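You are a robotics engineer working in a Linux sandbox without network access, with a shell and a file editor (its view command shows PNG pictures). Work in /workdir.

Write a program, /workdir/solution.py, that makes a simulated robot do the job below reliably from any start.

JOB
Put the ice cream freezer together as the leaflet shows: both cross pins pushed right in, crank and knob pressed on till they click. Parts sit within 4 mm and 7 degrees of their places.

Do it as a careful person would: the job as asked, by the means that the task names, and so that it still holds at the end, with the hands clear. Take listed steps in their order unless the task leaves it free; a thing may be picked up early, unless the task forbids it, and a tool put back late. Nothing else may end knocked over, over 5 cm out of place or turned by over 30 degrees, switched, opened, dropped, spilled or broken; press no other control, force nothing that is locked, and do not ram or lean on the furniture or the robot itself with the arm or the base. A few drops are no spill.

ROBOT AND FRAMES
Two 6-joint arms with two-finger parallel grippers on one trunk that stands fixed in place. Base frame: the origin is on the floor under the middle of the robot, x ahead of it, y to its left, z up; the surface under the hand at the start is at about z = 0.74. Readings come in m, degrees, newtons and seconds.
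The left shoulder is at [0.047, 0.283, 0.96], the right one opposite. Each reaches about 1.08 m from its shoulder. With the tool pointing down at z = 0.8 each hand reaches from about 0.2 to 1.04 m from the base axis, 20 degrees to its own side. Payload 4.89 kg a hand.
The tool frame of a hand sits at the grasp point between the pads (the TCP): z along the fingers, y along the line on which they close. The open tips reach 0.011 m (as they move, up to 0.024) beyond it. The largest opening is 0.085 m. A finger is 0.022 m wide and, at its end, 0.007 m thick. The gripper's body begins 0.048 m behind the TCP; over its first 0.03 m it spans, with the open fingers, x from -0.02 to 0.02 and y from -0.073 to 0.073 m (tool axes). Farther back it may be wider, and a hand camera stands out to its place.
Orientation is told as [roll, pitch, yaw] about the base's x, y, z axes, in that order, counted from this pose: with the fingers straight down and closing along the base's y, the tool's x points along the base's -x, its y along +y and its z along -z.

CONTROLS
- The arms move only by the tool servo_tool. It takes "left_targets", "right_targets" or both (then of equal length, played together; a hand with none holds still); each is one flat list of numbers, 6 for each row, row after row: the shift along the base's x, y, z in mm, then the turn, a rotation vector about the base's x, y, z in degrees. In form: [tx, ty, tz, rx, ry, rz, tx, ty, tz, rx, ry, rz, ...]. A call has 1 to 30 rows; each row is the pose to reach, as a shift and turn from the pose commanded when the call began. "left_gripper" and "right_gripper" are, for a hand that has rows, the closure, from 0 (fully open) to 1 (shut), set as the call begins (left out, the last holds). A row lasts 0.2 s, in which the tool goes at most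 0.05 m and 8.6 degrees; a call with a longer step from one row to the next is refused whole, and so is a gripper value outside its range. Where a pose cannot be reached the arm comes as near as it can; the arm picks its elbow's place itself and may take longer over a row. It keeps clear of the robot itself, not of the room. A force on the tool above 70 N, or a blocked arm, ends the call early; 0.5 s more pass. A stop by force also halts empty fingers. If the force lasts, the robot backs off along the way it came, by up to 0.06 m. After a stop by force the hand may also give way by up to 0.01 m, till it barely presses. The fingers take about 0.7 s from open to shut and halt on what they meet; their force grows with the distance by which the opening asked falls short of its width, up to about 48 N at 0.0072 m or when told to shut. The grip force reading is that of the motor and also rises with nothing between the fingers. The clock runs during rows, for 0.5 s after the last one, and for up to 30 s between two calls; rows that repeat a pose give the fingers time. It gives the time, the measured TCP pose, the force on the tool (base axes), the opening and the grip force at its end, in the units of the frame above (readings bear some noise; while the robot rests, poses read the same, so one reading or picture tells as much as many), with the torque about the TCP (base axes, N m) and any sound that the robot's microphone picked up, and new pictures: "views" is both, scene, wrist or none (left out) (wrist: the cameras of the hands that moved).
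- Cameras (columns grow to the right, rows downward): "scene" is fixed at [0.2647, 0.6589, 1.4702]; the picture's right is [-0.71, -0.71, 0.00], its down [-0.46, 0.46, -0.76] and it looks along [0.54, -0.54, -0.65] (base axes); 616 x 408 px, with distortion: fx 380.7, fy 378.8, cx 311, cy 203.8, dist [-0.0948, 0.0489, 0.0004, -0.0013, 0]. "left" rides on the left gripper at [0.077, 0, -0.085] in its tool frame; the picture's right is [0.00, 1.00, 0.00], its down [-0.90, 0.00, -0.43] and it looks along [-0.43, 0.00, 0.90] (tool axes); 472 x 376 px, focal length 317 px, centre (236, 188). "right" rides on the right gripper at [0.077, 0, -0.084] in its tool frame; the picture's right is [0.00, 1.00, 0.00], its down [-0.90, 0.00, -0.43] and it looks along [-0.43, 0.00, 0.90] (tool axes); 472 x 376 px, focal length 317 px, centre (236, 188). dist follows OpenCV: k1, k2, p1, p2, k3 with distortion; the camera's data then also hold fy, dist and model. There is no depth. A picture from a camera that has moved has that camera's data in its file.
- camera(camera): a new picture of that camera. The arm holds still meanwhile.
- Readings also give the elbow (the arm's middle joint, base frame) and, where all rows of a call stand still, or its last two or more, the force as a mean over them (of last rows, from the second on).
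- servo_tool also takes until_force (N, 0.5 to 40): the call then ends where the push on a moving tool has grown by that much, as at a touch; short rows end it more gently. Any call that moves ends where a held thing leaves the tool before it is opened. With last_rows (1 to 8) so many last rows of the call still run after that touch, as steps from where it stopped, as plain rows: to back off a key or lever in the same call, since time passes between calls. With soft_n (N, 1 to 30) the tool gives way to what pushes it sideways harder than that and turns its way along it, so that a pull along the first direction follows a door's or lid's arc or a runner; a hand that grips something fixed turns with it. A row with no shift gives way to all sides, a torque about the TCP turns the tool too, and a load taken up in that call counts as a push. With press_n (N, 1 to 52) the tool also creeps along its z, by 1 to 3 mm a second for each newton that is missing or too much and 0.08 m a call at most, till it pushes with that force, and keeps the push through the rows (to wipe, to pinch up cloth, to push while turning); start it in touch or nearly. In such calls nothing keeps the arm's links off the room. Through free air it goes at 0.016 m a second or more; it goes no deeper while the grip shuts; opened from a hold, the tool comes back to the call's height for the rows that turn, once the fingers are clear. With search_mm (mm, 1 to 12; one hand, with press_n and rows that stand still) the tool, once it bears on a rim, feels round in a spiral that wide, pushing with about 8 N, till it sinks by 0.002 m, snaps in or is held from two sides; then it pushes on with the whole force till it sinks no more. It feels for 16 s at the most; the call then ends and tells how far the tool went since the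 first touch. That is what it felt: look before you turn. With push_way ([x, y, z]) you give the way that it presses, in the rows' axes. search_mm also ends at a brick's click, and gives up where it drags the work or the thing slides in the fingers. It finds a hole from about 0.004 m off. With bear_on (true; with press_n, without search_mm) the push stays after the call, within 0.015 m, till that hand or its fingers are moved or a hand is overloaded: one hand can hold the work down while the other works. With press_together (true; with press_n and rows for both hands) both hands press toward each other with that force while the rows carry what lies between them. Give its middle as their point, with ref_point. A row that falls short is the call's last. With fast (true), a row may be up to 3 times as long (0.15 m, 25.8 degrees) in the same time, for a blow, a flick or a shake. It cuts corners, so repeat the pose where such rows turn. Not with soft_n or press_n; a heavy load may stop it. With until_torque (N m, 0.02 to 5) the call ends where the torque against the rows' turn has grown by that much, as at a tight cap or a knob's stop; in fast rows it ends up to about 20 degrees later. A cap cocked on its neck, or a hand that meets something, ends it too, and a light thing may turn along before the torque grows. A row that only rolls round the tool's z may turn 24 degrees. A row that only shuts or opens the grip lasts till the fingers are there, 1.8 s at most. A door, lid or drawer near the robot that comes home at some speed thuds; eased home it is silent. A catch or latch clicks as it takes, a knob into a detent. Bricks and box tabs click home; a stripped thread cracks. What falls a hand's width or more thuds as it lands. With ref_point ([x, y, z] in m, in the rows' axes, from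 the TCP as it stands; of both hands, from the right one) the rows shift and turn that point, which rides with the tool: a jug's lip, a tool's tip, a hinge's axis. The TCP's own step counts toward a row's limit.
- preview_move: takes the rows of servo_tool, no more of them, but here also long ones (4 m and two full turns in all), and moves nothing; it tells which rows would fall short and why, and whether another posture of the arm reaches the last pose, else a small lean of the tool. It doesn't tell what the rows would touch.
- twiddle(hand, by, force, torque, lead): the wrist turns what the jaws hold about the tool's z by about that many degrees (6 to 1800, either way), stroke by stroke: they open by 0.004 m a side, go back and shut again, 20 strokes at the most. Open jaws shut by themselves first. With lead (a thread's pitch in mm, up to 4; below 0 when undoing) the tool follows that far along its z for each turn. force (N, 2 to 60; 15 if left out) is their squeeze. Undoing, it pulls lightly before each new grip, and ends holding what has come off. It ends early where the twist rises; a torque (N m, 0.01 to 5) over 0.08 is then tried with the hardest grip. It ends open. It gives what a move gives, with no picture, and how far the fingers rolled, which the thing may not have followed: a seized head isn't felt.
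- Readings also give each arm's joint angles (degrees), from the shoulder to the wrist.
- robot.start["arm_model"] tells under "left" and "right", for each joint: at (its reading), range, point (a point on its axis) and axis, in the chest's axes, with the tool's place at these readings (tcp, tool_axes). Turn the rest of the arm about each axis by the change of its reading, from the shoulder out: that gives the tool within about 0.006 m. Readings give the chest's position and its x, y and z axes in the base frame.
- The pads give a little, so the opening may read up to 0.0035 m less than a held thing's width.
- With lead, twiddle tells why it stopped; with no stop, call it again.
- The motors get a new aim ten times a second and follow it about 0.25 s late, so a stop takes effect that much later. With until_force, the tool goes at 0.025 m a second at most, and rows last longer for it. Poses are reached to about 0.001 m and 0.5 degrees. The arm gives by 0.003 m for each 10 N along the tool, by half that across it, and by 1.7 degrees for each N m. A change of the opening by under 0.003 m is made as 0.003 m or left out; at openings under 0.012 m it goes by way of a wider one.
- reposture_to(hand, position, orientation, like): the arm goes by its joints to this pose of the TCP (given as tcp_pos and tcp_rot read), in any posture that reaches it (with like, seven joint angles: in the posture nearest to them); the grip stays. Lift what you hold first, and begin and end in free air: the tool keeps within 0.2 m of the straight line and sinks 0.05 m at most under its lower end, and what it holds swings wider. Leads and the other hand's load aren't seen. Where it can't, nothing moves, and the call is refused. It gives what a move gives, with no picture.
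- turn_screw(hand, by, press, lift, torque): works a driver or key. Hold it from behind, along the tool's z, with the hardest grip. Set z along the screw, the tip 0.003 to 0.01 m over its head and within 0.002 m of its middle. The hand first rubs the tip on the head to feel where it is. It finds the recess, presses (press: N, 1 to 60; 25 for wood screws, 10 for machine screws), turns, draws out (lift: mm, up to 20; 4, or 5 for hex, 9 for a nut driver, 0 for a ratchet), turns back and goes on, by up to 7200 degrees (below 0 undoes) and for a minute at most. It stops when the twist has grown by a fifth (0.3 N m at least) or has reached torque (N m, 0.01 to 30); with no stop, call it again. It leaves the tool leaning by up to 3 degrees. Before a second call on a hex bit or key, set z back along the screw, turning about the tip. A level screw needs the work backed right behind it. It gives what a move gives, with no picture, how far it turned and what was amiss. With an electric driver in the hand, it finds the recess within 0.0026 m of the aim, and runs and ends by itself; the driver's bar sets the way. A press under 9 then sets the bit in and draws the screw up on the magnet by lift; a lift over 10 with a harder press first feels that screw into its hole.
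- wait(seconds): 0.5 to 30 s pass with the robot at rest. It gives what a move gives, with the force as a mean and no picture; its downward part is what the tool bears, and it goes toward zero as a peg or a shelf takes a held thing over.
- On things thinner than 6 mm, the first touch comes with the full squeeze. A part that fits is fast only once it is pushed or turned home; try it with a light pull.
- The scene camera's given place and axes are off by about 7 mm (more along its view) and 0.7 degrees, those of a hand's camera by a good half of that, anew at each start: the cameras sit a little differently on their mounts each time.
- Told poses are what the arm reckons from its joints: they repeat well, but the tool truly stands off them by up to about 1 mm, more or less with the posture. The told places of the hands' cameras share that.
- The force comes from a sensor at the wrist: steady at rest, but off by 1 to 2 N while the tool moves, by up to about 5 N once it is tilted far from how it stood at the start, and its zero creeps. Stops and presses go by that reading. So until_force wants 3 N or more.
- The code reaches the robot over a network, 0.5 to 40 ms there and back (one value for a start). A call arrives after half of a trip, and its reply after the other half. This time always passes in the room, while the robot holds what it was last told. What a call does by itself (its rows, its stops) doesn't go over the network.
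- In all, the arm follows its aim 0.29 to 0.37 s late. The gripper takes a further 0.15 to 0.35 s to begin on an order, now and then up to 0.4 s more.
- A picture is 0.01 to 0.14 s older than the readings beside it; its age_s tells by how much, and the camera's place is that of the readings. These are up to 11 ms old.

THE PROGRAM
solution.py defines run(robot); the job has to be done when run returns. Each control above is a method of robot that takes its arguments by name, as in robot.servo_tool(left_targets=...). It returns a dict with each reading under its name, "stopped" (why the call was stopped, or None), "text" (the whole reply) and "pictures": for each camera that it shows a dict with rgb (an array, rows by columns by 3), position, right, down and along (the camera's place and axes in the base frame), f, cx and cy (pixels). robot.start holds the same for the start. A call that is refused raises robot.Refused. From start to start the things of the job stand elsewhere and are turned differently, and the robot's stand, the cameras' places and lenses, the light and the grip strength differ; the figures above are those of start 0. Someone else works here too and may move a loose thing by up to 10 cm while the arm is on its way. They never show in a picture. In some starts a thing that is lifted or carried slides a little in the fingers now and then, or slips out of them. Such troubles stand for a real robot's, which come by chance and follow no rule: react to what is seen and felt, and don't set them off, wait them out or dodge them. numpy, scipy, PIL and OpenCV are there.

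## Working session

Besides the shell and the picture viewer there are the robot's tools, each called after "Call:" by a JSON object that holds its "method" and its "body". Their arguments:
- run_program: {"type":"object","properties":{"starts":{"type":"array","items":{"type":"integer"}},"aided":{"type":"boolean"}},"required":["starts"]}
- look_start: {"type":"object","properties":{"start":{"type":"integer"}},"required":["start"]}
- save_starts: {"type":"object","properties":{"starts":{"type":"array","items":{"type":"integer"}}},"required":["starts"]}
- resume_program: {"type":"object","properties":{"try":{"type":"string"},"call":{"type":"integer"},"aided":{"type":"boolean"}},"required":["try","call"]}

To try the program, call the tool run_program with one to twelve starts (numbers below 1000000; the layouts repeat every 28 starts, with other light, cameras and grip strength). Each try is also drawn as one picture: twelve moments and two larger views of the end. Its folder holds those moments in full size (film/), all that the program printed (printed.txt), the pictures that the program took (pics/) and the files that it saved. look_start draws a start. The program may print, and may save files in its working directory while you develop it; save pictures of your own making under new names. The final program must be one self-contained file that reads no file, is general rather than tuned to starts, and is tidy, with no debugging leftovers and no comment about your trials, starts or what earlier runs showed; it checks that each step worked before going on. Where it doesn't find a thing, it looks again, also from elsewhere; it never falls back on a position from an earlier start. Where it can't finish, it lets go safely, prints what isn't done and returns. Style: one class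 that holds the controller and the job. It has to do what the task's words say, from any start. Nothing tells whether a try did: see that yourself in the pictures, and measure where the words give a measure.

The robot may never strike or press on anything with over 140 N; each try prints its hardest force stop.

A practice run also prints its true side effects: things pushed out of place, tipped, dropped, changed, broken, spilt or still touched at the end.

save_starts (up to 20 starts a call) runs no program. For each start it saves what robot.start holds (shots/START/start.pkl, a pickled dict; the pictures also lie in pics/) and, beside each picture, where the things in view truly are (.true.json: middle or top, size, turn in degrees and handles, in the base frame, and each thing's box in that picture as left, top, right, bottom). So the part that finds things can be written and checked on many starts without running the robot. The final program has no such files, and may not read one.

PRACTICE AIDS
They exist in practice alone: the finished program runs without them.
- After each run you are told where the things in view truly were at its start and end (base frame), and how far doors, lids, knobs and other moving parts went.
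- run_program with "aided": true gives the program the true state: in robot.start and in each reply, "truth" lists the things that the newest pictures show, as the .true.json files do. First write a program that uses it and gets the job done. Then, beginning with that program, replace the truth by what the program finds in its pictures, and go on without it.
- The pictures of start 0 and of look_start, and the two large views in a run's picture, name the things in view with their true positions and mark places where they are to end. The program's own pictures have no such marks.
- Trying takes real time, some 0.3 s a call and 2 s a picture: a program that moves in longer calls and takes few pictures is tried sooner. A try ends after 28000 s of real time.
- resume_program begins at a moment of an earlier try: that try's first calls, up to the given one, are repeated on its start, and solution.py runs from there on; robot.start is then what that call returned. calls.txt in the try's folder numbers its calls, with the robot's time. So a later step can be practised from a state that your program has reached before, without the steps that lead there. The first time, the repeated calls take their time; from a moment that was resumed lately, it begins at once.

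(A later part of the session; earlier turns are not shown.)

```bash
cd /workdir; grep -H " load .*\] | err" runs/01[789]_start*/log.txt | sed 's/runs\///; s/\/log.txt//' | cut -c1-140 | head -90; grep -c "slipped" runs/01[789]_start*/log.txt
```

```text
018_start2:30 load tub 0.70 [-0.5 0.2 0.6 -0.7 -0.3 -0.3] | err [-0.9 -0.1 0.3] y5 t1 z767
018_start2:32 load tub 0.73 [-0.0 0.4 -0.8 0.1 0.1 0.4] | err [-0.2 -0.2 0.6] y-90 t0 z768
018_start2:44 load can 0.96 [0.2 -0.2 0.0 -0.1 -0.1 -0.4] | err [-0.3 0.4 0.3] y-18 t0 z769
018_start2:46 load can 0.93 [0.0 -0.1 -1.7 0.1 -0.2 -1.6] | err [0.6 0.6 0.1] y26 t0 z892
018_start2:48 load can 0.87 [-0.0 -0.1 -0.1 0.0 -0.1 -0.0] | err [1.0 0.3 -0.0] y28 t0 z814
018_start2:62 load dasher 0.84 [0.3 -0.2 -0.6 0.1 0.0 -0.1] | err [-0.4 -0.6 0.9] y-3 t0 z770
018_start2:64 load dasher 0.78 [0.9 0.5 0.1 -0.1 0.2 0.1] | err [-0.2 -0.3 0.4] y-89 t0 z884
018_start2:66 load dasher 0.80 [0.0 -0.1 0.0 0.0 -0.0 -0.0] | err [-0.6 -0.9 0.6] y-90 t0 z879
018_start2:79 load paddle 1 0.99 [1.3 -0.0 0.0 -0.1 -1.4 0.3] | err [2.4 -0.2 -0.4] y-84 t0 z784
018_start2:81 load paddle 1 0.77 [-0.1 -0.0 -1.4 0.4 0.5 0.0] | err [1.0 -0.6 -0.9] y-90 t2 z881
018_start2:83 load paddle 1 0.78 [-0.6 -0.1 0.3 -0.1 0.7 0.0] | err [0.2 -0.6 -0.0] y-91 t1 z850
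018_start2:96 load paddle 2 0.94 [0.7 0.0 -0.5 0.2 -0.7 0.2] | err [0.3 -0.6 -0.1] y-84 t0 z784
018_start2:98 load paddle 2 0.89 [0.5 -0.1 -0.2 -0.1 -0.1 0.1] | err [0.1 -0.6 0.4] y-91 t1 z882
018_start2:100 load paddle 2 0.74 [0.2 0.1 0.2 0.0 -0.2 -0.1] | err [-0.0 -0.9 0.4] y-91 t1 z850
018_start2:113 load lid 0.76 [0.6 -0.1 -0.1 -0.0 0.1 -0.3] | err [1.2 -0.1 -1.4] y112 t0 z769
018_start2:127 load lid 0.76 [0.5 -0.4 -0.2 0.0 0.0 -0.2] | err [1.1 -1.7 -1.7] y87 t0 z770
018_start2:129 load lid 0.78 [0.2 0.1 0.2 -0.0 0.1 0.1] | err [0.0 -1.6 -0.6] y92 t0 z955
018_start2:131 load lid 0.80 [0.0 -0.2 0.2 -0.1 -0.0 0.0] | err [-0.2 -1.0 -1.1] y92 t0 z949
018_start2:145 load frame 0.87 [-0.4 0.0 -0.1 0.0 0.1 0.1] | err [-0.9 -0.3 0.5] y7 t0 z770
018_start2:147 load frame 0.95 [0.3 -0.9 0.3 -0.0 -0.1 0.2] | err [1.1 -0.3 0.9] y90 t1 z953
018_start2:149 load frame 0.93 [-0.2 -0.1 -0.3 0.0 0.0 -0.2] | err [0.9 -0.1 0.9] y90 t0 z945
018_start2:162 load pin 1 0.99 [0.1 -1.1 0.4 0.2 -0.0 0.2] | err [2.2 -2.1 0.5] y62 t1 z770
018_start2:164 load pin 1 0.98 [-0.1 0.8 -0.2 -0.1 -0.2 0.7] | err [-1.0 0.1 -0.2] y-90 t1 z897
018_start2:166 load pin 1 0.98 [-0.0 0.0 0.2 0.1 -0.3 -0.0] | err [-0.5 0.5 0.7] y-91 t1 z897
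018_start2:179 load pin 2 1.00 [0.2 -0.5 0.1 0.1 -0.2 0.1] | err [-1.7 -3.7 0.5] y-64 t1 z770
018_start2:181 load pin 2 0.95 [-0.2 0.4 0.2 -0.1 -0.1 -0.3] | err [-0.7 -0.2 -0.2] y-90 t1 z897
018_start2:183 load pin 2 0.95 [0.0 -0.1 -0.3 -0.1 0.1 -0.3] | err [-0.0 0.2 0.1] y-90 t1 z896
018_start2:196 load crank 0.82 [-0.2 -0.0 0.3 0.8 -0.5 -0.4] | err [0.7 0.2 -0.1] y-110 t0 z770
018_start2:198 load crank 0.71 [0.2 0.1 0.2 -0.0 -0.5 0.0] | err [0.6 0.4 -0.3] y-91 t1 z954
018_start2:200 load crank 0.74 [0.1 -0.0 0.3 0.0 -0.0 -0.0] | err [-0.2 0.1 0.4] y-91 t1 z948
018_start2:247 load knob 0.92 [0.2 -0.3 1.2 0.0 -0.5 -0.3] | err [-0.3 -0.5 2.6] y166 t84 z766
018_start2:249 load knob 0.86 [0.7 0.5 0.8 1.0 -1.0 0.2] | err [-1.1 -0.2 0.3] y-166 t4 z969
018_start2:251 load knob 0.88 [-0.1 0.2 -0.1 1.2 -0.2 0.2] | err [-1.7 0.1 -0.1] y-166 t3 z961
018_start2:255 load knob 0.91 [-0.2 -0.2 0.0 0.6 1.5 0.0] | err [-1.0 0.3 -0.1] y-166 t4 z961
018_start2:259 load knob 0.93 [-0.3 -0.0 0.1 0.5 1.5 0.0] | err [-2.0 -0.6 0.7] y-166 t3 z961
018_start9:30 load tub 0.61 [0.0 -0.1 0.0 -0.4 0.2 -0.2] | err [0.5 -0.4 -0.0] y178 t0 z769
018_start9:32 load tub 0.66 [0.2 0.7 -0.7 -0.1 0.2 0.0] | err [-0.3 0.9 -0.8] y-90 t0 z769
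018_start9:45 load can 0.92 [0.3 -0.1 0.3 -0.1 -0.1 0.2] | err [0.7 -0.0 -0.9] y5 t0 z770
018_start9:47 load can 0.90 [-0.3 0.5 0.5 -0.0 0.0 0.2] | err [0.1 -0.9 -0.6] y-45 t0 z893
018_start9:49 load can 0.92 [-0.2 -0.0 0.1 0.0 -0.0 0.1] | err [-0.0 -0.7 0.0] y-45 t0 z813
018_start9:62 load dasher 0.78 [0.3 -0.2 -0.8 0.1 -0.0 -0.2] | err [0.7 -0.8 -0.0] y154 t0 z770
018_start9:64 load dasher 0.76 [-0.5 0.5 0.8 -0.1 -0.2 -0.2] | err [0.1 -0.4 1.0] y90 t0 z885
018_start9:66 load dasher 0.76 [-0.3 0.2 -0.1 -0.1 -0.1 -0.0] | err [-0.6 -0.4 0.6] y90 t0 z879
018_start9:79 load paddle 1 0.75 [0.8 0.3 -0.4 0.3 -1.1 -0.3] | err [1.5 -0.9 -0.9] y-118 t0 z784
018_start9:81 load paddle 1 0.64 [0.0 -0.2 0.3 0.2 0.6 0.0] | err [1.3 0.0 -0.8] y-90 t1 z883
018_start9:83 load paddle 1 0.53 [0.0 -0.3 -0.2 -0.1 -0.2 0.1] | err [1.1 -0.6 -0.8] y-90 t1 z850
018_start9:87 load paddle 1 0.51 [0.3 0.1 -0.1 0.2 -0.3 -0.1] | err [1.3 -0.1 -0.6] y-89 t0 z850
018_start9:91 load paddle 1 0.50 [0.0 0.1 0.3 0.2 -0.2 0.0] | err [1.4 -0.4 -0.7] y-89 t0 z850
018_start9:95 load paddle 1 0.50 [0.0 0.1 -0.2 0.1 -0.2 -0.0] | err [1.1 -0.2 -1.0] y-90 t0 z850
018_start9:108 load paddle 2 0.90 [0.4 0.3 -0.3 0.3 -0.5 -0.1] | err [0.5 -0.2 -1.2] y-118 t0 z783
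018_start9:110 load paddle 2 0.83 [0.4 -0.2 -0.1 0.1 0.0 0.1] | err [1.4 0.0 -0.7] y-90 t0 z883
018_start9:112 load paddle 2 0.74 [-0.2 -0.3 0.2 -0.2 0.3 0.3] | err [0.9 -0.5 -0.7] y-91 t0 z850
018_start9:125 load lid 0.77 [0.6 -0.2 0.2 -0.2 0.0 -0.0] | err [1.4 -0.2 -1.9] y-152 t0 z770
018_start9:127 load lid 0.85 [-0.2 0.2 0.5 -0.0 0.0 -0.1] | err [0.1 -0.3 -1.6] y165 t0 z954
018_start9:129 load lid 0.84 [0.1 -0.1 -0.3 0.0 -0.0 0.0] | err [1.2 -0.6 -1.8] y165 t0 z948
018_start9:143 load frame 0.86 [1.3 1.2 -1.5 -0.0 -0.6 0.3] | err [-1.8 0.1 -0.1] y-83 t0 z770
018_start9:145 load frame 0.92 [-1.3 0.3 1.4 0.0 0.7 -0.1] | err [-0.9 -1.1 0.7] y-90 t0 z953
018_start9:147 load frame 0.92 [-0.1 -0.3 -0.2 0.0 0.1 -0.0] | err [-1.2 -1.0 1.1] y-90 t0 z946
018_start9:151 load frame 0.89 [-0.3 0.4 0.6 -0.2 -1.5 -0.0] | err [-1.7 -0.5 0.7] y-90 t2 z943
018_start9:155 load frame 0.76 [-0.6 -0.4 0.0 -0.0 -3.2 -0.0] | err [-1.0 -1.3 -1.0] y-90 t3 z941
018_start9:168 load pin 1 0.99 [0.4 1.1 0.5 -0.2 0.0 -0.8] | err [1.7 -0.6 0.5] y11 t1 z770
018_start9:170 load pin 1 0.95 [-0.6 -0.9 -0.1 0.2 -0.0 0.4] | err [-1.2 0.8 0.4] y-90 t1 z896
018_start9:172 load pin 1 0.98 [-0.1 -0.1 0.1 0.0 -0.1 0.3] | err [-1.4 1.0 0.3] y-90 t1 z897
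018_start9:185 load pin 2 0.93 [0.0 0.4 0.1 -0.3 -0.1 0.7] | err [0.9 3.5 0.2] y108 t0 z770
018_start9:188 load pin 2 0.99 [1.0 0.4 1.2 -0.1 0.2 -0.6] | err [-0.9 -0.1 1.4] y-91 t0 z898
018_start9:190 load pin 2 1.00 [0.4 -0.2 -0.5 0.1 0.2 0.1] | err [-0.9 -0.5 0.9] y-90 t0 z895
018_start9:194 load pin 2 0.99 [-0.0 0.1 -0.2 0.0 0.5 -0.3] | err [-1.3 -0.3 1.2] y-90 t0 z896
018_start9:197 load pin 2 0.97 [-1.2 -0.5 -0.4 0.1 0.2 0.1] | err [-0.8 -0.0 0.8] y90 t0 z769
018_start9:209 load pin 2 0.95 [-0.2 0.1 0.0 -0.0 0.3 0.1] | err [-0.8 0.8 0.9] y90 t0 z770
018_start9:212 load pin 2 0.98 [1.0 0.4 1.4 -0.1 0.1 -0.1] | err [0.1 -0.4 1.4] y-90 t0 z896
018_start9:215 load pin 2 0.96 [-0.8 -0.2 -1.2 -0.0 -0.0 0.2] | err [-0.8 -0.1 0.1] y90 t1 z768
018_start9:227 load pin 2 0.97 [-0.3 -0.1 0.4 -0.1 0.2 -0.0] | err [-0.1 0.1 0.8] y89 t0 z770
018_start9:230 load pin 2 0.99 [1.3 0.8 1.1 -0.2 0.2 -0.3] | err [-1.0 -1.0 1.5] y-90 t0 z895
018_start9:233 load pin 2 0.99 [-1.1 -0.3 -1.0 -0.1 -0.1 0.3] | err [-0.6 0.4 0.4] y91 t1 z768
018_start9:245 load pin 2 0.93 [0.2 0.3 -0.2 -0.2 0.1 0.4] | err [-0.7 0.6 0.1] y90 t1 z770
018_start9:248 load pin 2 0.99 [0.9 0.1 1.0 -0.0 0.5 -0.4] | err [-0.8 -0.4 1.2] y-90 t0 z896
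018_start9:251 load pin 2 0.94 [-0.9 -0.3 -1.0 0.1 -0.1 0.2] | err [0.1 0.6 0.5] y90 t1 z768
018_start9:263 load pin 2 0.99 [0.3 0.0 0.4 -0.1 0.3 -0.3] | err [-0.5 -0.6 0.6] y89 t0 z770
018_start9:266 load pin 2 1.00 [1.2 0.7 0.4 -0.1 0.1 -0.2] | err [-1.0 -0.4 1.3] y-90 t0 z896
018_start9:269 load pin 2 0.99 [-1.5 -0.9 -0.7 0.1 0.0 0.5] | err [-0.4 0.1 0.6] y90 t1 z769
018_start9:281 load pin 2 1.00 [-0.1 -0.1 1.1 0.1 0.1 -0.2] | err [-0.5 0.2 1.1] y90 t0 z770
018_start9:284 load pin 2 0.94 [0.7 0.9 2.3 -0.1 -0.1 -0.0] | err [-0.7 -0.4 3.1] y-90 t0 z895
019_start0:47 load tub 0.60 0.69 [0.0 -0.0 -0.1 0.1 -0.1 0.0] | err [1.1 1.6 -1.4] y55 t0 z769
019_start0:49 load tub 0.52 0.67 [0.2 -0.0 0.1 0.2 -0.0 -0.3] | err [-0.8 -0.7 -0.9] y-90 t0 z770
019_start0:115 load paddle 1 0.40 0.48 [5.1 0.4 -1.9 0.1 1.4 0.9] | err [4.4 0.4 -1.9] y-89 t1 z839
019_start0:147 load paddle 1 0.54 0.65 [-0.8 -0.5 -3.5 -0.3 3.6 -0.6] | err [-2.0 -3.2 -6.5] y-30 t90 z781
019_start1:46 load tub 0.49 0.70 [4.1 0.6 0.4 -0.5 1.3 0.9] | err [-1.1 -0.2 -0.5] y-51 t0 z769
019_start1:174 load frame 0.36 0.58 [0.1 -0.0 -0.4 0.1 -5.0 -0.3] | err [0.2 0.3 -3.2] y-90 t4 z898
019_start1:178 load frame 0.53 0.66 [-0.2 -0.0 0.1 0.1 -2.7 0.0] | err [-0.1 0.8 -2.3] y-90 t2 z911
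019_start1:184 load frame 0.62 0.70 [-0.3 0.0 0.1 0.1 -1.8 0.1] | err [0.2 0.8 -1.7] y-90 t1 z946
runs/017_start0/log.txt:0
runs/018_start2/log.txt:1
runs/018_start9/log.txt:0
runs/019_start0/log.txt:0
runs/019_start1/log.txt:4
runs/019_start3/log.txt:1
runs/019_start4/log.txt:0
runs/019_start5/log.txt:1
runs/019_start6/log.txt:0
runs/019_start7/log.txt:1
runs/019_start8/log.txt:0
```

```bash
cd /workdir; grep -B1 -A8 "slipped" runs/019_start1/log.txt | grep -v "track" | cut -c1-150 | head -44; echo; grep -E "insert (pin|frame)|!!!!" runs/019_start1/log.txt | cut -c1-100;  grep -E "track pin" runs/019_start1/log.txt | tail -3
```

```text
   [32] r17  p 670.3 -21.4 901.1 r 5 0 -47 F -0 0 -0 w0.0  the held thing left the tool 
32 !!!! RuntimeError('the tub slipped out')
   [33] r4  p 670.1 -21.1 941.0 r 5 0 -47 F 0 0 -0 w0.0  
   [34] r16 g0.00 p 634.3 -10.8 1007.1 r 0 0 25 F 0 0 -0 w85.3  
   [36] r13 g0.00 p 662.4 116.5 1007.0 r -0 0 -50 F 0 1 0 w85.3  
37 seek tub 0.70 <738 27 738 lean0 yaw-54>
37 site [0.72 0.04] []
37 plan tub 0 0.03 right <726 -54 869 lean5 yaw-9> <662 -18 870 lean5 yaw-45>
   [38] r10 g0.00 p 725.1 -59.9 1028.7 r 5 -0 -9 F -0 0 -0 w85.3  
--
   [81] l17  p 929.6 131.8 1077.8 r -0 -20 -5 F 1 -1 -1 w0.0  the held thing left the tool {'heard': 'thud'}
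81 !!!! RuntimeError('the dasher slipped out')
   [82] l4  p 927.1 131.9 1117.7 r -0 -20 -5 F 0 -1 -2 w0.0  
   [83] l9 g0.00 p 827.4 130.5 1006.9 r -0 -0 0 F 0 0 -0 w85.3  
   [85] l15 g0.00 p 891.2 292.6 971.4 r 0 -15 -75 F -1 -0 0 w85.3  
86 seek dasher 0.83 <958 139 740 lean0 yaw-76>
86 plan dasher 0 0.62 left <953 141 915 lean20 yaw-16> <717 45 933 lean20 yaw-30>
   [87] l15 g0.00 p 932.9 146.5 1071.9 r 0 -20 -16 F -0 -1 -1 w85.3  
   [89] l7 g0.53 p 933.5 147.3 971.2 r 0 -20 -20 F 0 -2 -1 w40.0  
--
   [251] r29  p 735.9 -215.1 966.0 r -0 0 22 F 0 -0 0 w0.0  the held thing left the tool {'heard': 'thud'}
251 !!!! RuntimeError('the pin 1 slipped out')
   [252] r4  p 735.7 -214.8 1005.8 r -0 0 22 F 0 -0 0 w0.0  
   [253] r8 g0.00 p 606.0 -224.7 1007.6 r -0 0 0 F -0 0 0 w85.3  
   [255] r13 g0.00 p 685.2 -328.5 1007.4 r -0 0 75 F -0 0 0 w85.3  
256 seek pin 1 0.87 <837 -233 748 lean90 yaw-77>
256 plan pin 1 0 1.73 right <822 -237 770 lean0 yaw13> <686 131 929 lean0 yaw1>
   [257] r14 g0.00 p 821.8 -236.8 929.8 r -0 0 14 F 0 0 -0 w85.3  
   [259] r7 g0.59 p 821.4 -237.3 830.8 r -0 0 14 F 0 -0 0 w34.6  
--
   [284] r29  p 687.0 -157.6 944.1 r 0 0 -10 F -0 0 -0 w0.0  the held thing left the tool {'heard': 'thud'}
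284 !!!! RuntimeError('the pin 2 slipped out')
   [285] r4  p 686.6 -157.4 984.4 r -0 0 -10 F -0 0 -0 w0.0  
   [286] r7 g0.00 p 555.3 -154.0 1007.7 r 0 -0 0 F -1 0 0 w85.3  
   [288] r13 g0.00 p 635.1 -257.1 1007.3 r 0 -0 75 F -0 0 0 w85.3  
289 seek pin 2 0.84 <743 -204 748 lean90 yaw-107>
289 plan pin 2 0 3.37 right <727 -199 767 lean0 yaw-17> <681 -42 925 lean0 yaw-4>
   [290] r19 g0.00 p 727.4 -199.5 927.3 r -0 0 -17 F 0 0 -0 w85.3  
   [292] r7 g0.59 p 728.0 -198.5 827.2 r -0 0 -19 F 0 0 0 w34.9  

32 !!!! RuntimeError('the tub slipped out')
81 !!!! RuntimeError('the dasher slipped out')
174 insert frame 8.16 [0.3 0.9 -1.9]
178 insert frame 16.28 [0.4 0.6 -1.7]
182 insert frame 17.53 [0.5 0.0 -1.3]
185 insert frame 0.74 [0.1 0.5 0.9]
205 insert pin 1 21.71 [0.5 -0.4 0.7]
209 insert pin 1 34.49 [0.2 -0.2 0.2]
213 insert pin 1 35.79 [-0.1 0.6 -0.2]
217 insert pin 1 25.38 [0.8 2.0 -0.3]
221 insert pin 1 28.45 [-0.7 1.9 0.5]
225 insert pin 1 26.19 [-0.2 -0.2 -0.3]
229 insert pin 1 29.17 [0.2 -0.2 -0.4]
233 insert pin 1 27.19 [0.0 0.1 -0.6]
234 !!!! RuntimeError('the pin 1 does not go in')
251 !!!! RuntimeError('the pin 1 slipped out')
270 insert pin 1 -1.88 [-1.3 -1.0 0.0]
284 !!!! RuntimeError('the pin 2 slipped out')
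303 insert pin 2 -0.50 [-0.7 0.5 -0.2]
293 track pin 2 0.97 0.98 [0.1 -0.1 -0.0 0.0 0.0 1.0] | err [-2.0 3.5 0.3] y72 t135 z737
293 track pin 2 0.95 1.98 [-0.0 0.0 0.0 -0.0 0.0 -0.0] | err [-2.0 3.5 0.3] y72 t135 z737
307 track pin 2 0.96 0.65 [-0.6 0.1 0.5 -0.2 0.3 -0.0] | err [-1.3 1.3 -0.3] y87 t135 z893
```

```bash
cd /workdir; sed -n '/===== install knob/,$p' runs/019_start5/log.txt | cut -c1-150 | tail -n +2 | grep -v "^   \[" | head -32
```

```text
233 plan knob 0 4.10 right <780 -366 767 lean35 yaw-27> <740 -80 976 lean50 yaw15>
235 track knob 1.00 1.00 [-0.1 0.1 0.6 0.0 0.0 0.1] | err [-1.0 0.4 1.1] y153 t84 z737
237 track knob 0.98 1.00 [-0.2 -0.2 0.0 0.0 0.0 0.4] | err [-1.1 0.3 1.1] y153 t84 z737
237 track knob 0.99 2.00 [0.0 0.1 0.0 0.0 0.0 -0.1] | err [-1.0 0.3 1.1] y153 t84 z737
239 closed 0.03 0.03 [-0.3 1.1 -2.0]
240 gripped 0.96 [-0.3 0.1 0.2 0.0 0.1 0.1]
242 load knob 0.97 0.97  | err [-0.8 0.4 1.8] y159 t84 z766
244 load knob 0.77 0.77  | err [-0.5 -0.6 -0.5] y-165 t1 z983
244 track tub 0.96 0.09 [-2.0 -0.6 0.3 -0.1 0.4 0.0] | err [-0.2 -0.1 -0.4] y-90 t0 z740
244 track tub 0.96 0.09 [-2.0 -0.6 0.3 -0.1 0.4 -0.0] | err [-0.2 -0.1 -0.4] y-90 t0 z740
244 seek tub 0.13 <691 -83 740 lean0 yaw-7>
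244 !!!! RuntimeError('the tub is not where it was')
246 load knob 0.84 0.84  | err [-0.2 -0.5 -0.1] y-180 t1 z770
247 set [0.6 0.0 0.2 0.0 -0.2 -0.1] [1.0 -0.6 2.4]
250 track knob 0.98 1.00 [-0.2 -0.3 -0.2 0.0 -0.1 0.4] | err [-1.3 -0.3 0.3] y-180 t0 z740
254 seek tub 0.20 <844 36 740 lean1 yaw-151>
275 seek tub 0.29 <743 -18 740 lean1 yaw-83>
296 seek tub 0.28 <739 -16 740 lean1 yaw-96>
```

```bash
cd /workdir; sed -n '/^170 /,/^190 /p' runs/019_start1/log.txt | grep -E "TOUCH|load|track (frame|dash|tub)" | cut -c1-120 | head -24;  sed -n '/^201 /,/^218 /p' runs/019_start1/log.txt | cut -c1-120 | head -28; cd dev;  OMP_NUM_THREADS=1 python show.py 019_start1 174r 189r 205r 213r cols=2 sc=1.6
```

```text
170 load frame 0.69 0.69  | err [-0.3 -0.3 0.2] y-90 t0 z970
170 track tub 0.96 0.38 [-0.6 -1.5 -1.5 -0.2 -0.0 -0.0] | err [-0.2 0.8 -1.0] y-90 t0 z740
170 track dasher 0.00 0.00 [0.0 0.0 1.5 0.2 0.0 0.0] | err [0.1 -0.8 -1.5] y90 t0 z758
172 load frame 0.70 0.70  | err [0.0 -0.7 -0.3] y-90 t0 z947
172 track tub 0.98 0.41 [0.0 -0.0 -0.0 0.1 -0.0 -0.0] | err [-0.1 0.6 -1.1] y-90 t0 z740
172 track dasher 0.00 0.00 [0.0 0.0 1.5 0.1 0.0 -0.0] | err [0.2 -0.9 -1.5] y90 t0 z758
   [173] r5 u4 p 720.4 39.7 934.1 r -0 -0 90 F 0 1 -2 w46.4 TOUCH 
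174 load frame 0.36 0.58 [0.1 -0.0 -0.4 0.1 -5.0 -0.3] | err [0.2 0.3 -3.2] y-90 t4 z898
176 load frame 0.60 0.60  | err [0.0 0.7 -4.1] y-90 t4 z940
176 track tub 0.98 0.42 [-0.2 0.2 -0.0 0.0 0.0 0.0] | err [-0.3 0.7 -1.1] y-90 t0 z740
176 track dasher 0.00 0.00 [0.0 0.0 1.6 0.1 0.0 -0.0] | err [0.0 -0.7 -1.5] y90 t0 z758
   [177] r5 u4 p 719.5 42.0 942.0 r -0 5 90 F 0 1 -2 w46.4 TOUCH 
178 load frame 0.53 0.66 [-0.2 -0.0 0.1 0.1 -2.7 0.0] | err [-0.1 0.8 -2.3] y-90 t2 z911
180 load frame 0.69 0.69  | err [0.7 0.7 -2.4] y-90 t2 z945
180 track tub 0.97 0.44 [0.3 0.0 0.0 0.0 -0.0 -0.1] | err [-0.1 0.6 -1.1] y-90 t0 z740
180 track dasher 0.00 0.00 [0.0 0.0 1.5 0.1 0.0 -0.0] | err [0.3 -0.7 -1.5] y90 t0 z758
   [181] r5 u4 p 720.3 43.8 943.3 r 0 8 90 F 0 0 -1 w46.4 TOUCH 
182 load frame 0.63 0.63  | err [0.4 1.0 -1.0] y-90 t1 z913
184 load frame 0.62 0.70 [-0.3 0.0 0.1 0.1 -1.8 0.1] | err [0.2 0.8 -1.7] y-90 t1 z946
184 track tub 0.96 0.44 [0.2 0.1 0.1 -0.0 -0.1 -0.0] | err [-0.1 0.7 -1.0] y-90 t0 z740
184 track dasher 0.00 0.00 [0.0 0.0 1.4 0.1 0.1 0.0] | err [0.5 -0.6 -1.4] y90 t0 z758
   [185] r5 u4 p 719.8 42.6 926.4 r -0 9 90 F 0 0 1 w46.4 TOUCH 
189 track frame 0.53 0.89 [0.1 0.9 -0.8 0.1 0.1 0.1] | err [-0.0 0.4 -1.1] y-90 t0 z898
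198 load pin 1 0.96 0.96  | err [1.4 2.4 0.1] y127 t0 z770
201 load pin 1 0.82 0.95 [-0.4 0.1 0.1 0.4 1.3 -0.4] | err [0.4 1.2 -0.1] y-91 t0 z896
201 track tub 0.79 0.24 [-0.3 1.1 0.3 0.3 0.0 0.1] | err [-0.3 0.9 -0.7] y-90 t0 z740
   [202] r3 u3 p 641.6 127.8 924.9 r -0 -1 180 F -0 -0 -0 w16.6  
203 load pin 1 0.97 0.97  | err [0.1 0.5 0.9] y-90 t1 z896
203 track tub 0.89 0.21 [0.2 0.1 -0.0 0.1 0.0 0.1] | err [-0.0 0.8 -0.7] y-90 t0 z740
   [204] r5 u3 p 662.0 127.7 925.5 r -1 -1 180 F 0 -0 1 w16.6 TOUCH 
205 load pin 1 0.96 0.96  | err [0.2 0.6 0.2] y-90 t1 z897
205 insert pin 1 21.71 [0.5 -0.4 0.7]
   [206] r4  p 641.6 127.8 925.2 r -1 -1 180 F 0 0 -0 w16.6  
207 load pin 1 0.97 0.97  | err [0.9 0.7 0.1] y-90 t1 z897
207 track tub 0.89 0.21 [0.2 0.1 -0.0 0.0 -0.0 -0.1] | err [0.1 0.8 -0.7] y-90 t0 z740
   [208] r5 u3 p 649.4 128.2 924.8 r -0 -1 180 F 0 -0 0 w16.6 TOUCH 
209 load pin 1 0.95 0.95  | err [0.3 1.0 0.8] y-90 t1 z896
209 insert pin 1 34.49 [0.2 -0.2 0.2]
   [210] r2  p 642.1 128.1 924.6 r -0 -2 180 F 0 -0 -0 w16.6  
211 load pin 1 0.96 0.96  | err [0.2 0.7 0.4] y-90 t1 z896
211 track tub 0.89 0.21 [-0.2 0.1 0.0 0.0 0.0 0.0] | err [-0.1 -0.2 -0.7] y-90 t0 z740
   [212] r5 u3 p 647.9 127.9 922.8 r -1 -2 180 F -0 1 -0 w16.6 TOUCH 
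213 load pin 1 0.97 0.97  | err [-0.2 1.0 0.7] y-91 t2 z894
213 insert pin 1 35.79 [-0.1 0.6 -0.2]
   [214] r2  p 640.9 128.1 923.4 r -1 -2 180 F 0 0 -0 w16.6  
215 load pin 1 0.98 0.98  | err [0.1 1.0 0.4] y-91 t2 z895
215 track tub 0.50 0.22 [1.9 0.9 0.5 -0.1 0.1 2.3] | err [-0.1 0.1 -0.2] y-92 t0 z740
   [216] r5 u3 p 656.9 127.3 926.5 r -0 -2 -178 F 1 2 -0 w16.6 TOUCH 
217 load pin 1 0.94 0.94  | err [-0.1 0.5 0.6] y-88 t1 z898
217 insert pin 1 25.38 [0.8 2.0 -0.3]
   [218] r3  p 640.1 126.1 927.2 r -0 -2 -178 F 0 -0 -0 w16.6  
219 load pin 1 0.96 0.96  | err [0.3 0.2 0.3] y-88 t1 z899
```

View /workdir/dev/v.png

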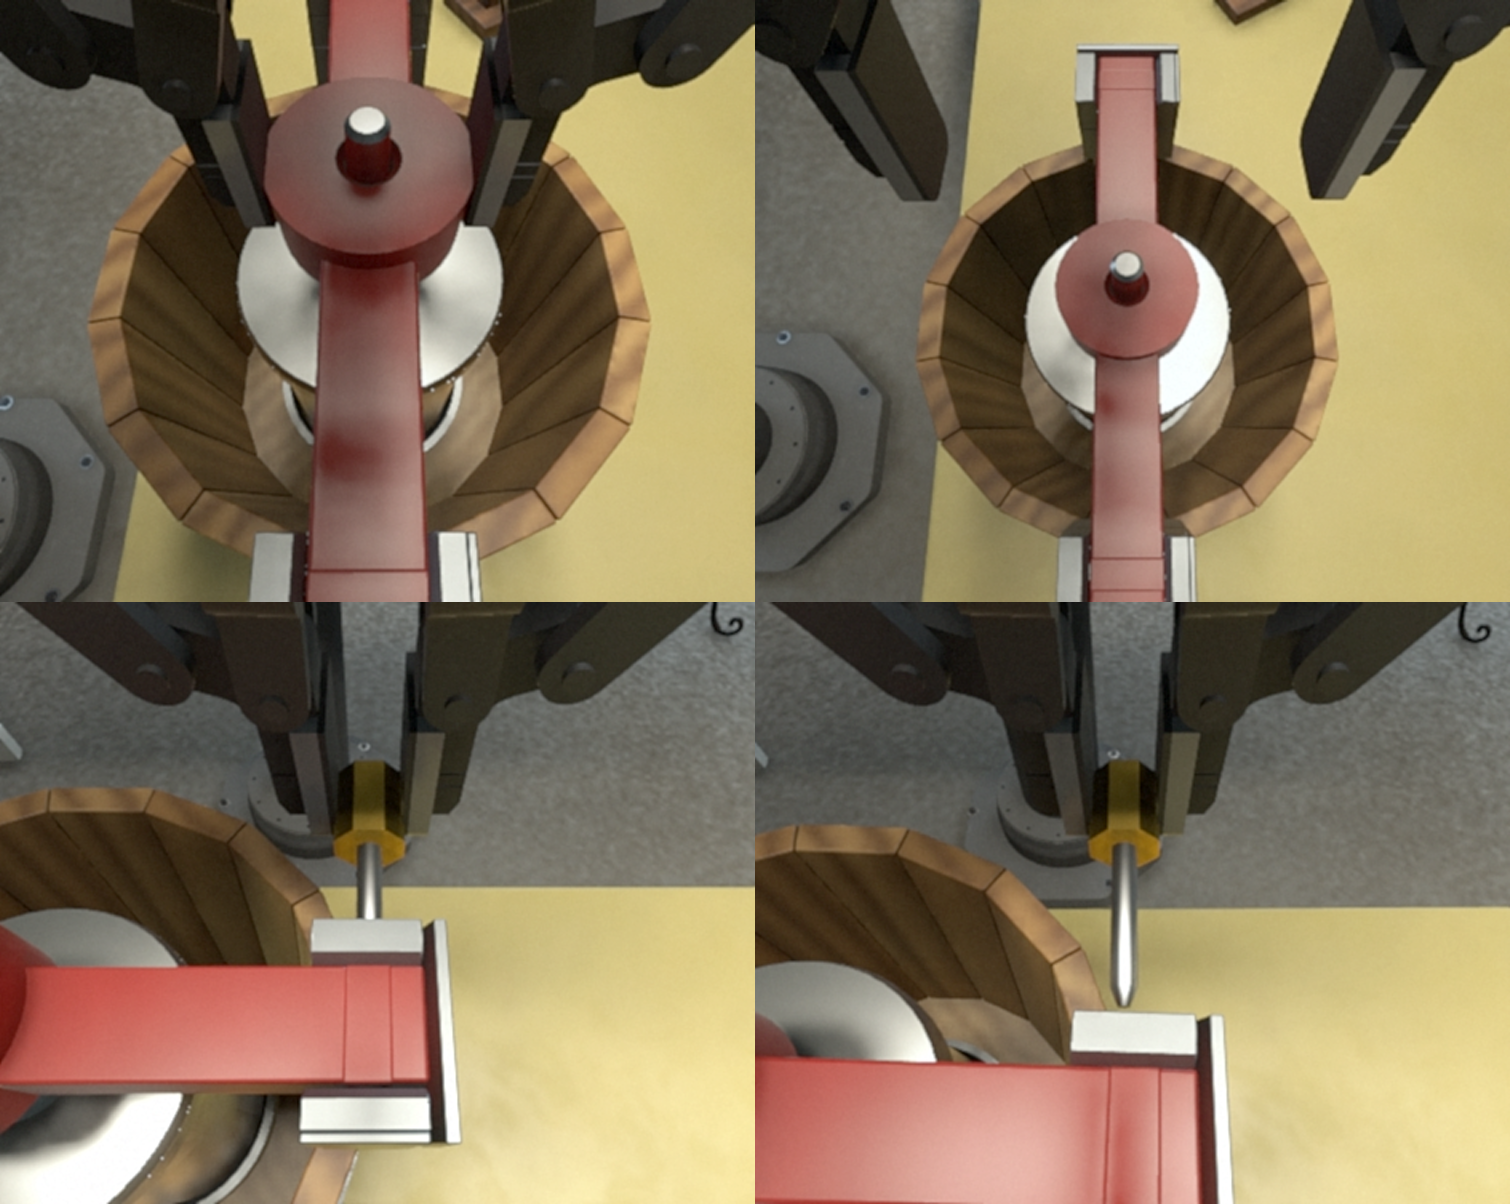

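```bash
cd /workdir; cat > solution.py <<'EOF'
import numpy as np
def run(robot):
    h='left'
    r = robot.wait(seconds=0.5)
    p0=np.array(r[h+'_tcp_pos'])*1000
    def P(r): return np.array(r[h+'_tcp_pos'])*1000
    def go(d,n=4,**k):
        nonlocal r
        rows=[x for i in list(range(1,n+1))+[n] for x in list(np.array(d)*i/n)+[0,0,0]]
        r = robot.servo_tool(left_targets=rows,**k)
        print(k, np.round(P(r)-p0,1), np.round(r[h+'_tcp_rot'],1), np.round(r.get(h+'_mean force', r[h+'_wrist_force']),1), 'T' if r['stopped'] else '', [x for x in r if not x.startswith(('left_','right_','chest')) and x not in ('t','text','pictures','truth','stopped')])
    def tub():
        t=robot.camera(camera=h)['truth']; print('  tub',[(np.round(np.array(q['centre'])*1000,1),q['yaw']) for q in t if q['name'].endswith('tub')])
    tub()
    for k in range(4):
        go((44-(P(r)-p0)[0],0,0),until_force=3)
        if (P(r)-p0)[0]>41: break
    tub()
    go((-(P(r)-p0)[0],0,0)); go(p0-P(r))
    for k in range(3):
        go((44-(P(r)-p0)[0],0,0),n=10,until_force=3,soft_n=1)
        if (P(r)-p0)[0]>41: break
    tub()
    go((-(P(r)-p0)[0],0,0)); go(p0-P(r)+[0,0,-1])
    for k in range(3):
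        go((44-(P(r)-p0)[0],0,0),n=10,until_force=4,soft_n=1)
        if (P(r)-p0)[0]>41: break
    tub()
EOF
```

```text
(no output)
```

Call:
{"method": "resume_program", "body": {"try": "019_start1", "call": 203, "aided": true}}

```text
start 1: the program ran to its end; ended at 406 s after 12 calls; force stops 0; side effects: freezer pin1 is still touched; picture: runs/021_start1/film.png
truly, at the start (base frame, m): ice cream freezer tub middle [0.774, 0.009, 0.828], turned 12.0 degrees; cream can middle [0.862, 0.207, 0.798], turned 177.0 degrees; freezer dasher middle [0.964, 0.137, 0.831], turned 101.0 degrees; beech paddle middle [0.813, 0.362, 0.804], turned -59.0 degrees; beech paddle middle [0.861, 0.39, 0.804], turned -59.0 degrees; can lid middle [0.681, 0.336, 0.756], turned -36.0 degrees; crank frame middle [0.884, -0.317, 0.752], turned -102.0 degrees; cross pin middle [0.663, -0.154, 0.748], turned 80.0 degrees; cross pin middle [0.697, -0.223, 0.748], turned 127.0 degrees; freezer crank middle [0.775, -0.163, 0.752], turned -109.0 degrees; crank knob middle [0.742, -0.388, 0.753], turned -130.0 degrees
truly, at the end (base frame, m): ice cream freezer tub middle [0.72, 0.039, 0.828], turned -90.0 degrees; cream can middle [0.72, 0.041, 0.812], turned 123.0 degrees; can lid middle [0.72, 0.041, 0.88], turned -75.0 degrees; crank frame middle [0.72, 0.04, 0.91], turned -90.0 degrees; cross pin middle [0.666, 0.128, 0.905], turned -90.0 degrees; paddle holder middle [0.837, 0.376, 0.758], turned -59.0 degrees
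  tub [(array([720.,  39., 828.]), -90.0)]
{'until_force': 3} [44.2 -0.5  0.3] [-0.2  0.1  0. ] [-0.8  0.2 -0.6]  ["left joints allow a turn about the tool's z of"]
  tub [(array([720.,  39., 828.]), -90.0)]
{} [-0.1 -0.3  0. ] [-0.2  0.1  0. ] [-0.4 -0.2 -0.7]  ["left joints allow a turn about the tool's z of"]
{} [-0.1 -0.2  0. ] [-0.2  0.1  0. ] [-0.4 -0.5 -0.6]  ["left joints allow a turn about the tool's z of"]
{'until_force': 3, 'soft_n': 1} [43.5 -0.1  0.2] [-0.2  0.1  0. ] [-0.4 -0.1 -0.5]  ["left joints allow a turn about the tool's z of"]
  tub [(array([720.,  39., 828.]), -90.0)]
{} [0.8 0.4 0.3] [-0.2  0.1  0. ] [-0.4 -0.1 -0.5]  ["left joints allow a turn about the tool's z of"]
{} [-0.1 -0.6 -1. ] [-0.2  0.1  0. ] [-0.2 -0.2 -0.9]  ["left joints allow a turn about the tool's z of"]
{'until_force': 4, 'soft_n': 1} [44.   0.1 -1.1] [-0.2  0.1  0. ] [-0.7 -0.1 -0.3]  ["left joints allow a turn about the tool's z of"]
  tub [(array([720.,  39., 828.]), -90.0)]
```

```bash
cd /workdir; sed -i "s/h='left'/h='right'/; s/left_targets/right_targets/; s/, \[x for x in r if.*/)/" solution.py; cat solution.py | sed -n 9,12p
```

```text
        rows=[x for i in list(range(1,n+1))+[n] for x in list(np.array(d)*i/n)+[0,0,0]]
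        r = robot.servo_tool(right_targets=rows,**k)
        print(k, np.round(P(r)-p0,1), np.round(r[h+'_tcp_rot'],1), np.round(r.get(h+'_mean force', r[h+'_wrist_force']),1), 'T' if r['stopped'] else '')
    def tub():
```

Call:
{"method": "resume_program", "body": {"try": "019_start1", "call": 203, "aided": true}}

```text
start 1: the program ran to its end; ended at 413 s after 17 calls; force stops 0; side effects: freezer pin1 is still touched; picture: runs/022_start1/film.png
truly, at the start (base frame, m): ice cream freezer tub middle [0.774, 0.009, 0.828], turned 12.0 degrees; cream can middle [0.862, 0.207, 0.798], turned 177.0 degrees; freezer dasher middle [0.964, 0.137, 0.831], turned 101.0 degrees; beech paddle middle [0.813, 0.362, 0.804], turned -59.0 degrees; beech paddle middle [0.861, 0.39, 0.804], turned -59.0 degrees; can lid middle [0.681, 0.336, 0.756], turned -36.0 degrees; crank frame middle [0.884, -0.317, 0.752], turned -102.0 degrees; cross pin middle [0.663, -0.154, 0.748], turned 80.0 degrees; cross pin middle [0.697, -0.223, 0.748], turned 127.0 degrees; freezer crank middle [0.775, -0.163, 0.752], turned -109.0 degrees; crank knob middle [0.742, -0.388, 0.753], turned -130.0 degrees
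truly, at the end (base frame, m): ice cream freezer tub middle [0.72, 0.04, 0.828], turned -90.0 degrees; cream can middle [0.72, 0.041, 0.812], turned 123.0 degrees; can lid middle [0.72, 0.041, 0.88], turned -75.0 degrees; crank frame middle [0.72, 0.04, 0.91], turned -90.0 degrees; cross pin middle [0.663, -0.154, 0.748], turned 80.0 degrees; cross pin middle [0.707, 0.128, 0.906], turned -90.0 degrees; paddle holder middle [0.837, 0.376, 0.758], turned -59.0 degrees
  tub [(array([720.,  39., 828.]), -90.0)]
{'until_force': 3} [8.8 0.2 0.3] [ -0.4  -1.1 179.6] [ 0.3  0.  -0.4] T
{'until_force': 3} [9.5 0.2 0.3] [ -0.4  -1.  179.6] [ 0.3 -0.5  0.4] T
{'until_force': 3} [40.6  0.   0.1] [ -0.4  -1.1 179.6] [-0.3 -0.2  0.5] T
{'until_force': 3} [42.9 -0.2 -0.1] [ -0.4  -1.1 179.6] [-0.7  0.3  0.6] T
  tub [(array([720.,  39., 828.]), -90.0)]
{} [-0.1 -0.2  0. ] [ -0.4  -1.1 179.6] [ 0.2 -0.2 -0.2] 
{} [-0.1 -0.2 -0.1] [ -0.4  -1.1 179.6] [ 0.4 -0.2 -0.2] 
{'until_force': 3, 'soft_n': 1} [41.9 -0.2 -0.1] [ -0.4  -1.1 179.6] [-0.3 -0.2 -0.2] T
  tub [(array([720.,  40., 828.]), -90.0)]
{} [-0.3 -0.3 -0.2] [ -0.4  -1.1 179.6] [ 0.5  0.  -0.4] 
{} [-0.3 -0.4 -0.3] [ -0.4  -1.1 179.6] [ 0.4  0.1 -0.3] 
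{'until_force': 4, 'soft_n': 1} [ 5.8 -0.1 -1.5] [ -0.4  -1.  179.6] [-0.4  0.   1.5] T
{'until_force': 4, 'soft_n': 1} [34.5 -0.5 -0.8] [ -0.4  -1.  179.6] [ 0.3 -0.2  1.6] T
{'until_force': 4, 'soft_n': 1} [41.5 -0.1 -0.6] [ -0.4  -1.1 179.6] [ 0.  -0.1  0.7] T
  tub [(array([720.,  40., 828.]), -90.0)]
```

```bash
cd /workdir; cat dev/t5.py; cat dev/lib.py | head -50; grep -m1 -B14 -A3 "fingers missed" runs/019_start0/log.txt | cut -c1-140; grep -E "site|=====" runs/019_start8/log.txt | cut -c1-100
```

```text
# offline planner test with perfect perception
from lib import *
import json
exec(open('/workdir/src/e_job.py').read()+open('/workdir/src/f_job.py').read())
def rpy(T): return Rotation.from_matrix(T[:3,:3]@DOWN[:3,:3].T).as_euler('xyz',degrees=True)
def desc(T): return f"({T[0,3]:.2f},{T[1,3]:.2f} lean {np.degrees(np.arccos(-T[2,2].clip(-1,1))):.0f} yaw {rpy(T)[2]:.0f})"
class Off(FreezerAssembly):
    def put(s,h,T,w): s.reading.update({h+'_tcp_pos':T[:3,3],h+'_tcp_rot':rpy(T),h+'_width':w,h+'_wrist_force':[0,0,0],'stopped':None})
    def play(s,poses,opening=None,**k):
        if not poses: return False
        w=s.opening if opening is None else opening
        if opening==0 and s.want: w=s.want.width-0.001
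        for a,b in zip([s.tool]+poses,poses): assert gap(a,b)[0]<=50 and gap(a,b)[1]<=8.6,gap(a,b)
        if posture(s.hand,np.array(poses)).span.max()>0.815: print('   OUT OF REACH')
        s.rows+=len(poses); s.put(s.hand,poses[-1],w)
        if s.load: s.load.pose=s.tool@s.in_hand
        return False
    def look(s): return None
    def review(s,*a): pass
    def track(s,*a,**k): return True
    def measure_load(s,v): pass
    def press(s,t): pass
    def pick(s,t,m): s.want=m.grasp; return super().pick(t,m)
    def note(s,*a):
        if a[0]=='plan': s.log.append(f'{a[1]}[{a[4][0]}{a[2]} {a[3]:.1f}]'+(desc(a[5])+desc(a[6]) if VERB else ''))
        if a[0]=='site': s.log.append(f'site{a[1].round(2)}{a[2] or ""}')
def layout(st):
    TR={}
    for c in ['scene','right','left']:
        for t in json.load(open(f'../shots/{st}/pics/000_{c}.true.json'))['things']: TR[t['name'].split()[-1],tuple(t['centre'])]=t
    j=Off(SimpleNamespace(start={},Refused=ZeroDivisionError)); j.rows=0; j.log=[]; j.want=None
    for h in SIDE: j.put(h,tool_pose((0.42,0.6*SIDE[h],1.12)),MAX_OPENING)
    rng=np.random.default_rng(st); n={}
    for (k,_),t in TR.items():
        if k in('holder','leaflet'): continue
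        P=truepose(k,t); T=P[0]
        if T is None: R=turn(z=rng.uniform(0,360))@shape_of(k).rests[0]; T=shifted(R,np.r_[(t['centre']-apply(R,[0,0,0.0225]))[:2],0.74])
        n[k]=n.get(k,0)+1; j.add(k+(f' {n[k]}' if k in('pin','paddle') else ''),T)
    a,b=j.things['paddle 1'].pose,j.things['paddle 2'].pose; j.add('holder',pose((*(a+b)[:2,3]/2,0.74),a[:3,:3]))
    c=np.vstack([apply(t.pose,t.shape.corners) for t in j.things.values()]); ty=j.things['tub'].pose[1,3]
    lf=[t for (k,_),t in TR.items() if k=='leaflet']; cy=j.things['frame'].pose[1,3]
    j.add('leaflet',pose((max(0.97,c[c[:,1]<-0.15,0].max()+0.02),min(-0.23,ty-0.33),0.74))@turn(z=-90))
    sp=grid((0.59,1.2),(-0.62,0.68),0.005); j.table=SimpleNamespace(spots=sp,inset=np.minimum(sp[:,0]-0.59,np.minimum(sp[:,1]+0.62,0.68-sp[:,1])))
    return j
VERB=os.environ.get('V')
if __name__=='__main__':
  for st in map(int,sys.argv[1:]):
    j=layout(st); t0=time.time(); j.take_stock=lambda:None; j.run(); print(st,f'{time.time()-t0:.0f}s rows {j.rows}',' '.join(j.log),flush=True)
import pickle,time,sys,glob,os
for _f in sorted(glob.glob('/workdir/src/[a-d]_*.py')): exec(compile(open(_f).read(),_f,'exec'))
from PIL import Image
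np.set_printoptions(precision=3,suppress=True,linewidth=170)
def load(f): return pickle.load(open(f,'rb'))
def mkview(d):
    v=make_view(d['pic'],d['hand'],pose(*d['pose']),d.get('width',0.0853)); mount(v,np.eye(4)); return v
def truth(D):
    T={}
    for d in D:
        for t in d['truth']: T[t['name'].split()[-1],tuple(t['centre'])]=t
    return T
def truepose(kind,t):
    c=np.array(t['centre']); y=t['yaw']
    if kind=='pin': R=turn(z=y+180)@turn(x=90); return [shifted(R,np.r_[c[:2],0.7483]-R[:3,2]*0.009)]
    if kind=='crank':
        if t['tilt']<5: R=turn(z=y); return [shifted(R,np.r_[(c-apply(R,[0.032,0,0]))[:2],0.74])]
        return [shifted(R,np.r_[(c-apply(R,[0.032,0,0.0165]))[:2],0.7527]) for R in (turn(z=y)@turn(y=1.5)@turn(x=a) for a in (90,-90))]
    if kind=='knob' and t['tilt']>5: return [None]
    if kind=='leaflet': R=turn(z=y); return [shifted(R,np.r_[(c-apply(R,[0,0.077,0]))[:2],0.74])]
    return [shifted(turn(z=y),np.r_[c[:2],0.754 if kind=='paddle' else 0.74])]
def overlay(view,things,sc=2,crop=None,gamma=1,draw=True):
    im=cv2.resize(np.uint8(255*(view.rgb/255)**gamma),None,fx=sc,fy=sc,interpolation=cv2.INTER_CUBIC); U=[]
    for t in things:
        e,o,s=samples(view,t.shape,t.pose,[q for q in things if q is not t]) if not getattr(t,'own',0) else in_sight(t.shape,apply(inverse(t.pose),view.camera[:3,3]))
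        uv=project(view,apply(t.pose,t.shape.edge[e])); U.append(uv)
        for u,v in uv:
            if draw and abs(u)<2000 and abs(v)<2000: cv2.circle(im,(int(((u+.5)*sc-.5)*16),int(((v+.5)*sc-.5)*16)),10,(0,255,255),-1,cv2.LINE_AA,4)
    if crop:
        U=U[0]; c=np.clip((U.min(0)+U.max(0))/2 if len(U) else [236,188],np.array(crop)/2,np.array([472,376])-np.array(crop)/2); x,y=((c-np.array(crop)/2)*sc).astype(int)
        im=im[y:y+int(crop[1]*sc),x:x+int(crop[0]*sc)]
    return im[::-1,::-1].copy()
def montage(ims,cols=2,out='/workdir/dev/v.png'):
    ims=[Image.open(f) if isinstance(f,str) else Image.fromarray(f) for f in ims]
    w,h=max(i.size[0] for i in ims),max(i.size[1] for i in ims)
    M=Image.new('RGB',(w*cols,h*((len(ims)+cols-1)//cols)))
    for i,im in enumerate(ims): M.paste(im,((i%cols)*w,(i//cols)*h))
    M.save(out)
def thing(kind,T): return SimpleNamespace(kind=kind,shape=shape_of(kind),pose=T)
def grid(x0,x1,y0,y1,s): return np.array(list(product(np.arange(x0,x1,s),np.arange(y0,y1,s))))
   [149] l4 g0.65 p 760.0 397.2 764.6 r -0 55 60 F -1 -0 -2 w29.7  
   [150] l6  p 783.0 440.1 798.5 r -0 55 60 F -1 -1 -3 w29.7  
151 track paddle 1 0.65 1.00 [1.5 2.1 -0.1 0.0 0.0 -0.0] | err [-0.5 0.1 -0.1] y-29 t90 z740
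151 plan paddle 1 0 5.70 left <761 398 769 lean30 yaw60> <704 78 871 lean60 yaw-2>
   [152] l10 g0.00 p 775.7 423.2 921.2 r -0 30 60 F -1 -0 -2 w84.8  
153 track paddle 1 0.55 1.00 [-0.7 -0.5 0.1 -0.0 -0.0 -0.5] | err [-0.8 -0.6 -0.0] y-29 t90 z740
   [154] l7 g0.65 p 776.5 422.1 821.6 r -0 30 59 F -1 -0 -1 w29.7  
155 track paddle 1 0.58 1.00 [0.3 0.1 -0.1 -0.0 0.0 0.3] | err [-0.7 -0.3 -0.2] y-29 t90 z740
155 track paddle 1 0.58 2.00 [-0.2 0.0 -0.0 0.0 -0.0 -0.1] | err [-0.8 -0.4 -0.2] y-29 t90 z740
   [156] l6 u5 p 760.6 396.8 769.5 r -0 30 59 F -1 -0 -0 w29.7  
   [157] l4 g1.00 p 760.6 396.8 769.5 r -0 30 59 F -1 -0 -1 w0.0  
157 closed 0.00 0.01 [-1.3 -0.2 -0.7]
   [158] l4 g0.65 p 760.6 396.8 769.5 r -0 30 59 F -1 -0 -1 w30.0  
   [159] l6  p 775.4 423.1 821.5 r -0 30 59 F -1 -1 -2 w30.0  
159 !!!! RuntimeError('the fingers missed the paddle 1')
159 plan paddle 1 0 6.19 left <761 397 769 lean30 yaw60> <704 78 871 lean60 yaw-2>
   [160] l7 g0.00 p 775.9 422.8 921.2 r -0 30 60 F -1 -0 -1 w85.1  
161 track paddle 1 0.53 1.00 [-0.4 -0.4 0.1 0.0 -0.0 -0.0] | err [-1.2 -0.7 -0.0] y-29 t90 z740
22 ===== place_tub call 22 cpu 44.68
22 site [0.81 0.07] []
37 site [0.81 0.07] []
37 ===== install can call 37 cpu 45.84
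56 ===== install dasher call 56 cpu 47.11
82 ===== install paddle 1 call 82 cpu 49.13
104 ===== install paddle 2 call 104 cpu 50.47
122 ===== install lid call 122 cpu 51.51
140 ===== install frame call 140 cpu 52.45
158 ===== install pin 1 call 158 cpu 53.42
```

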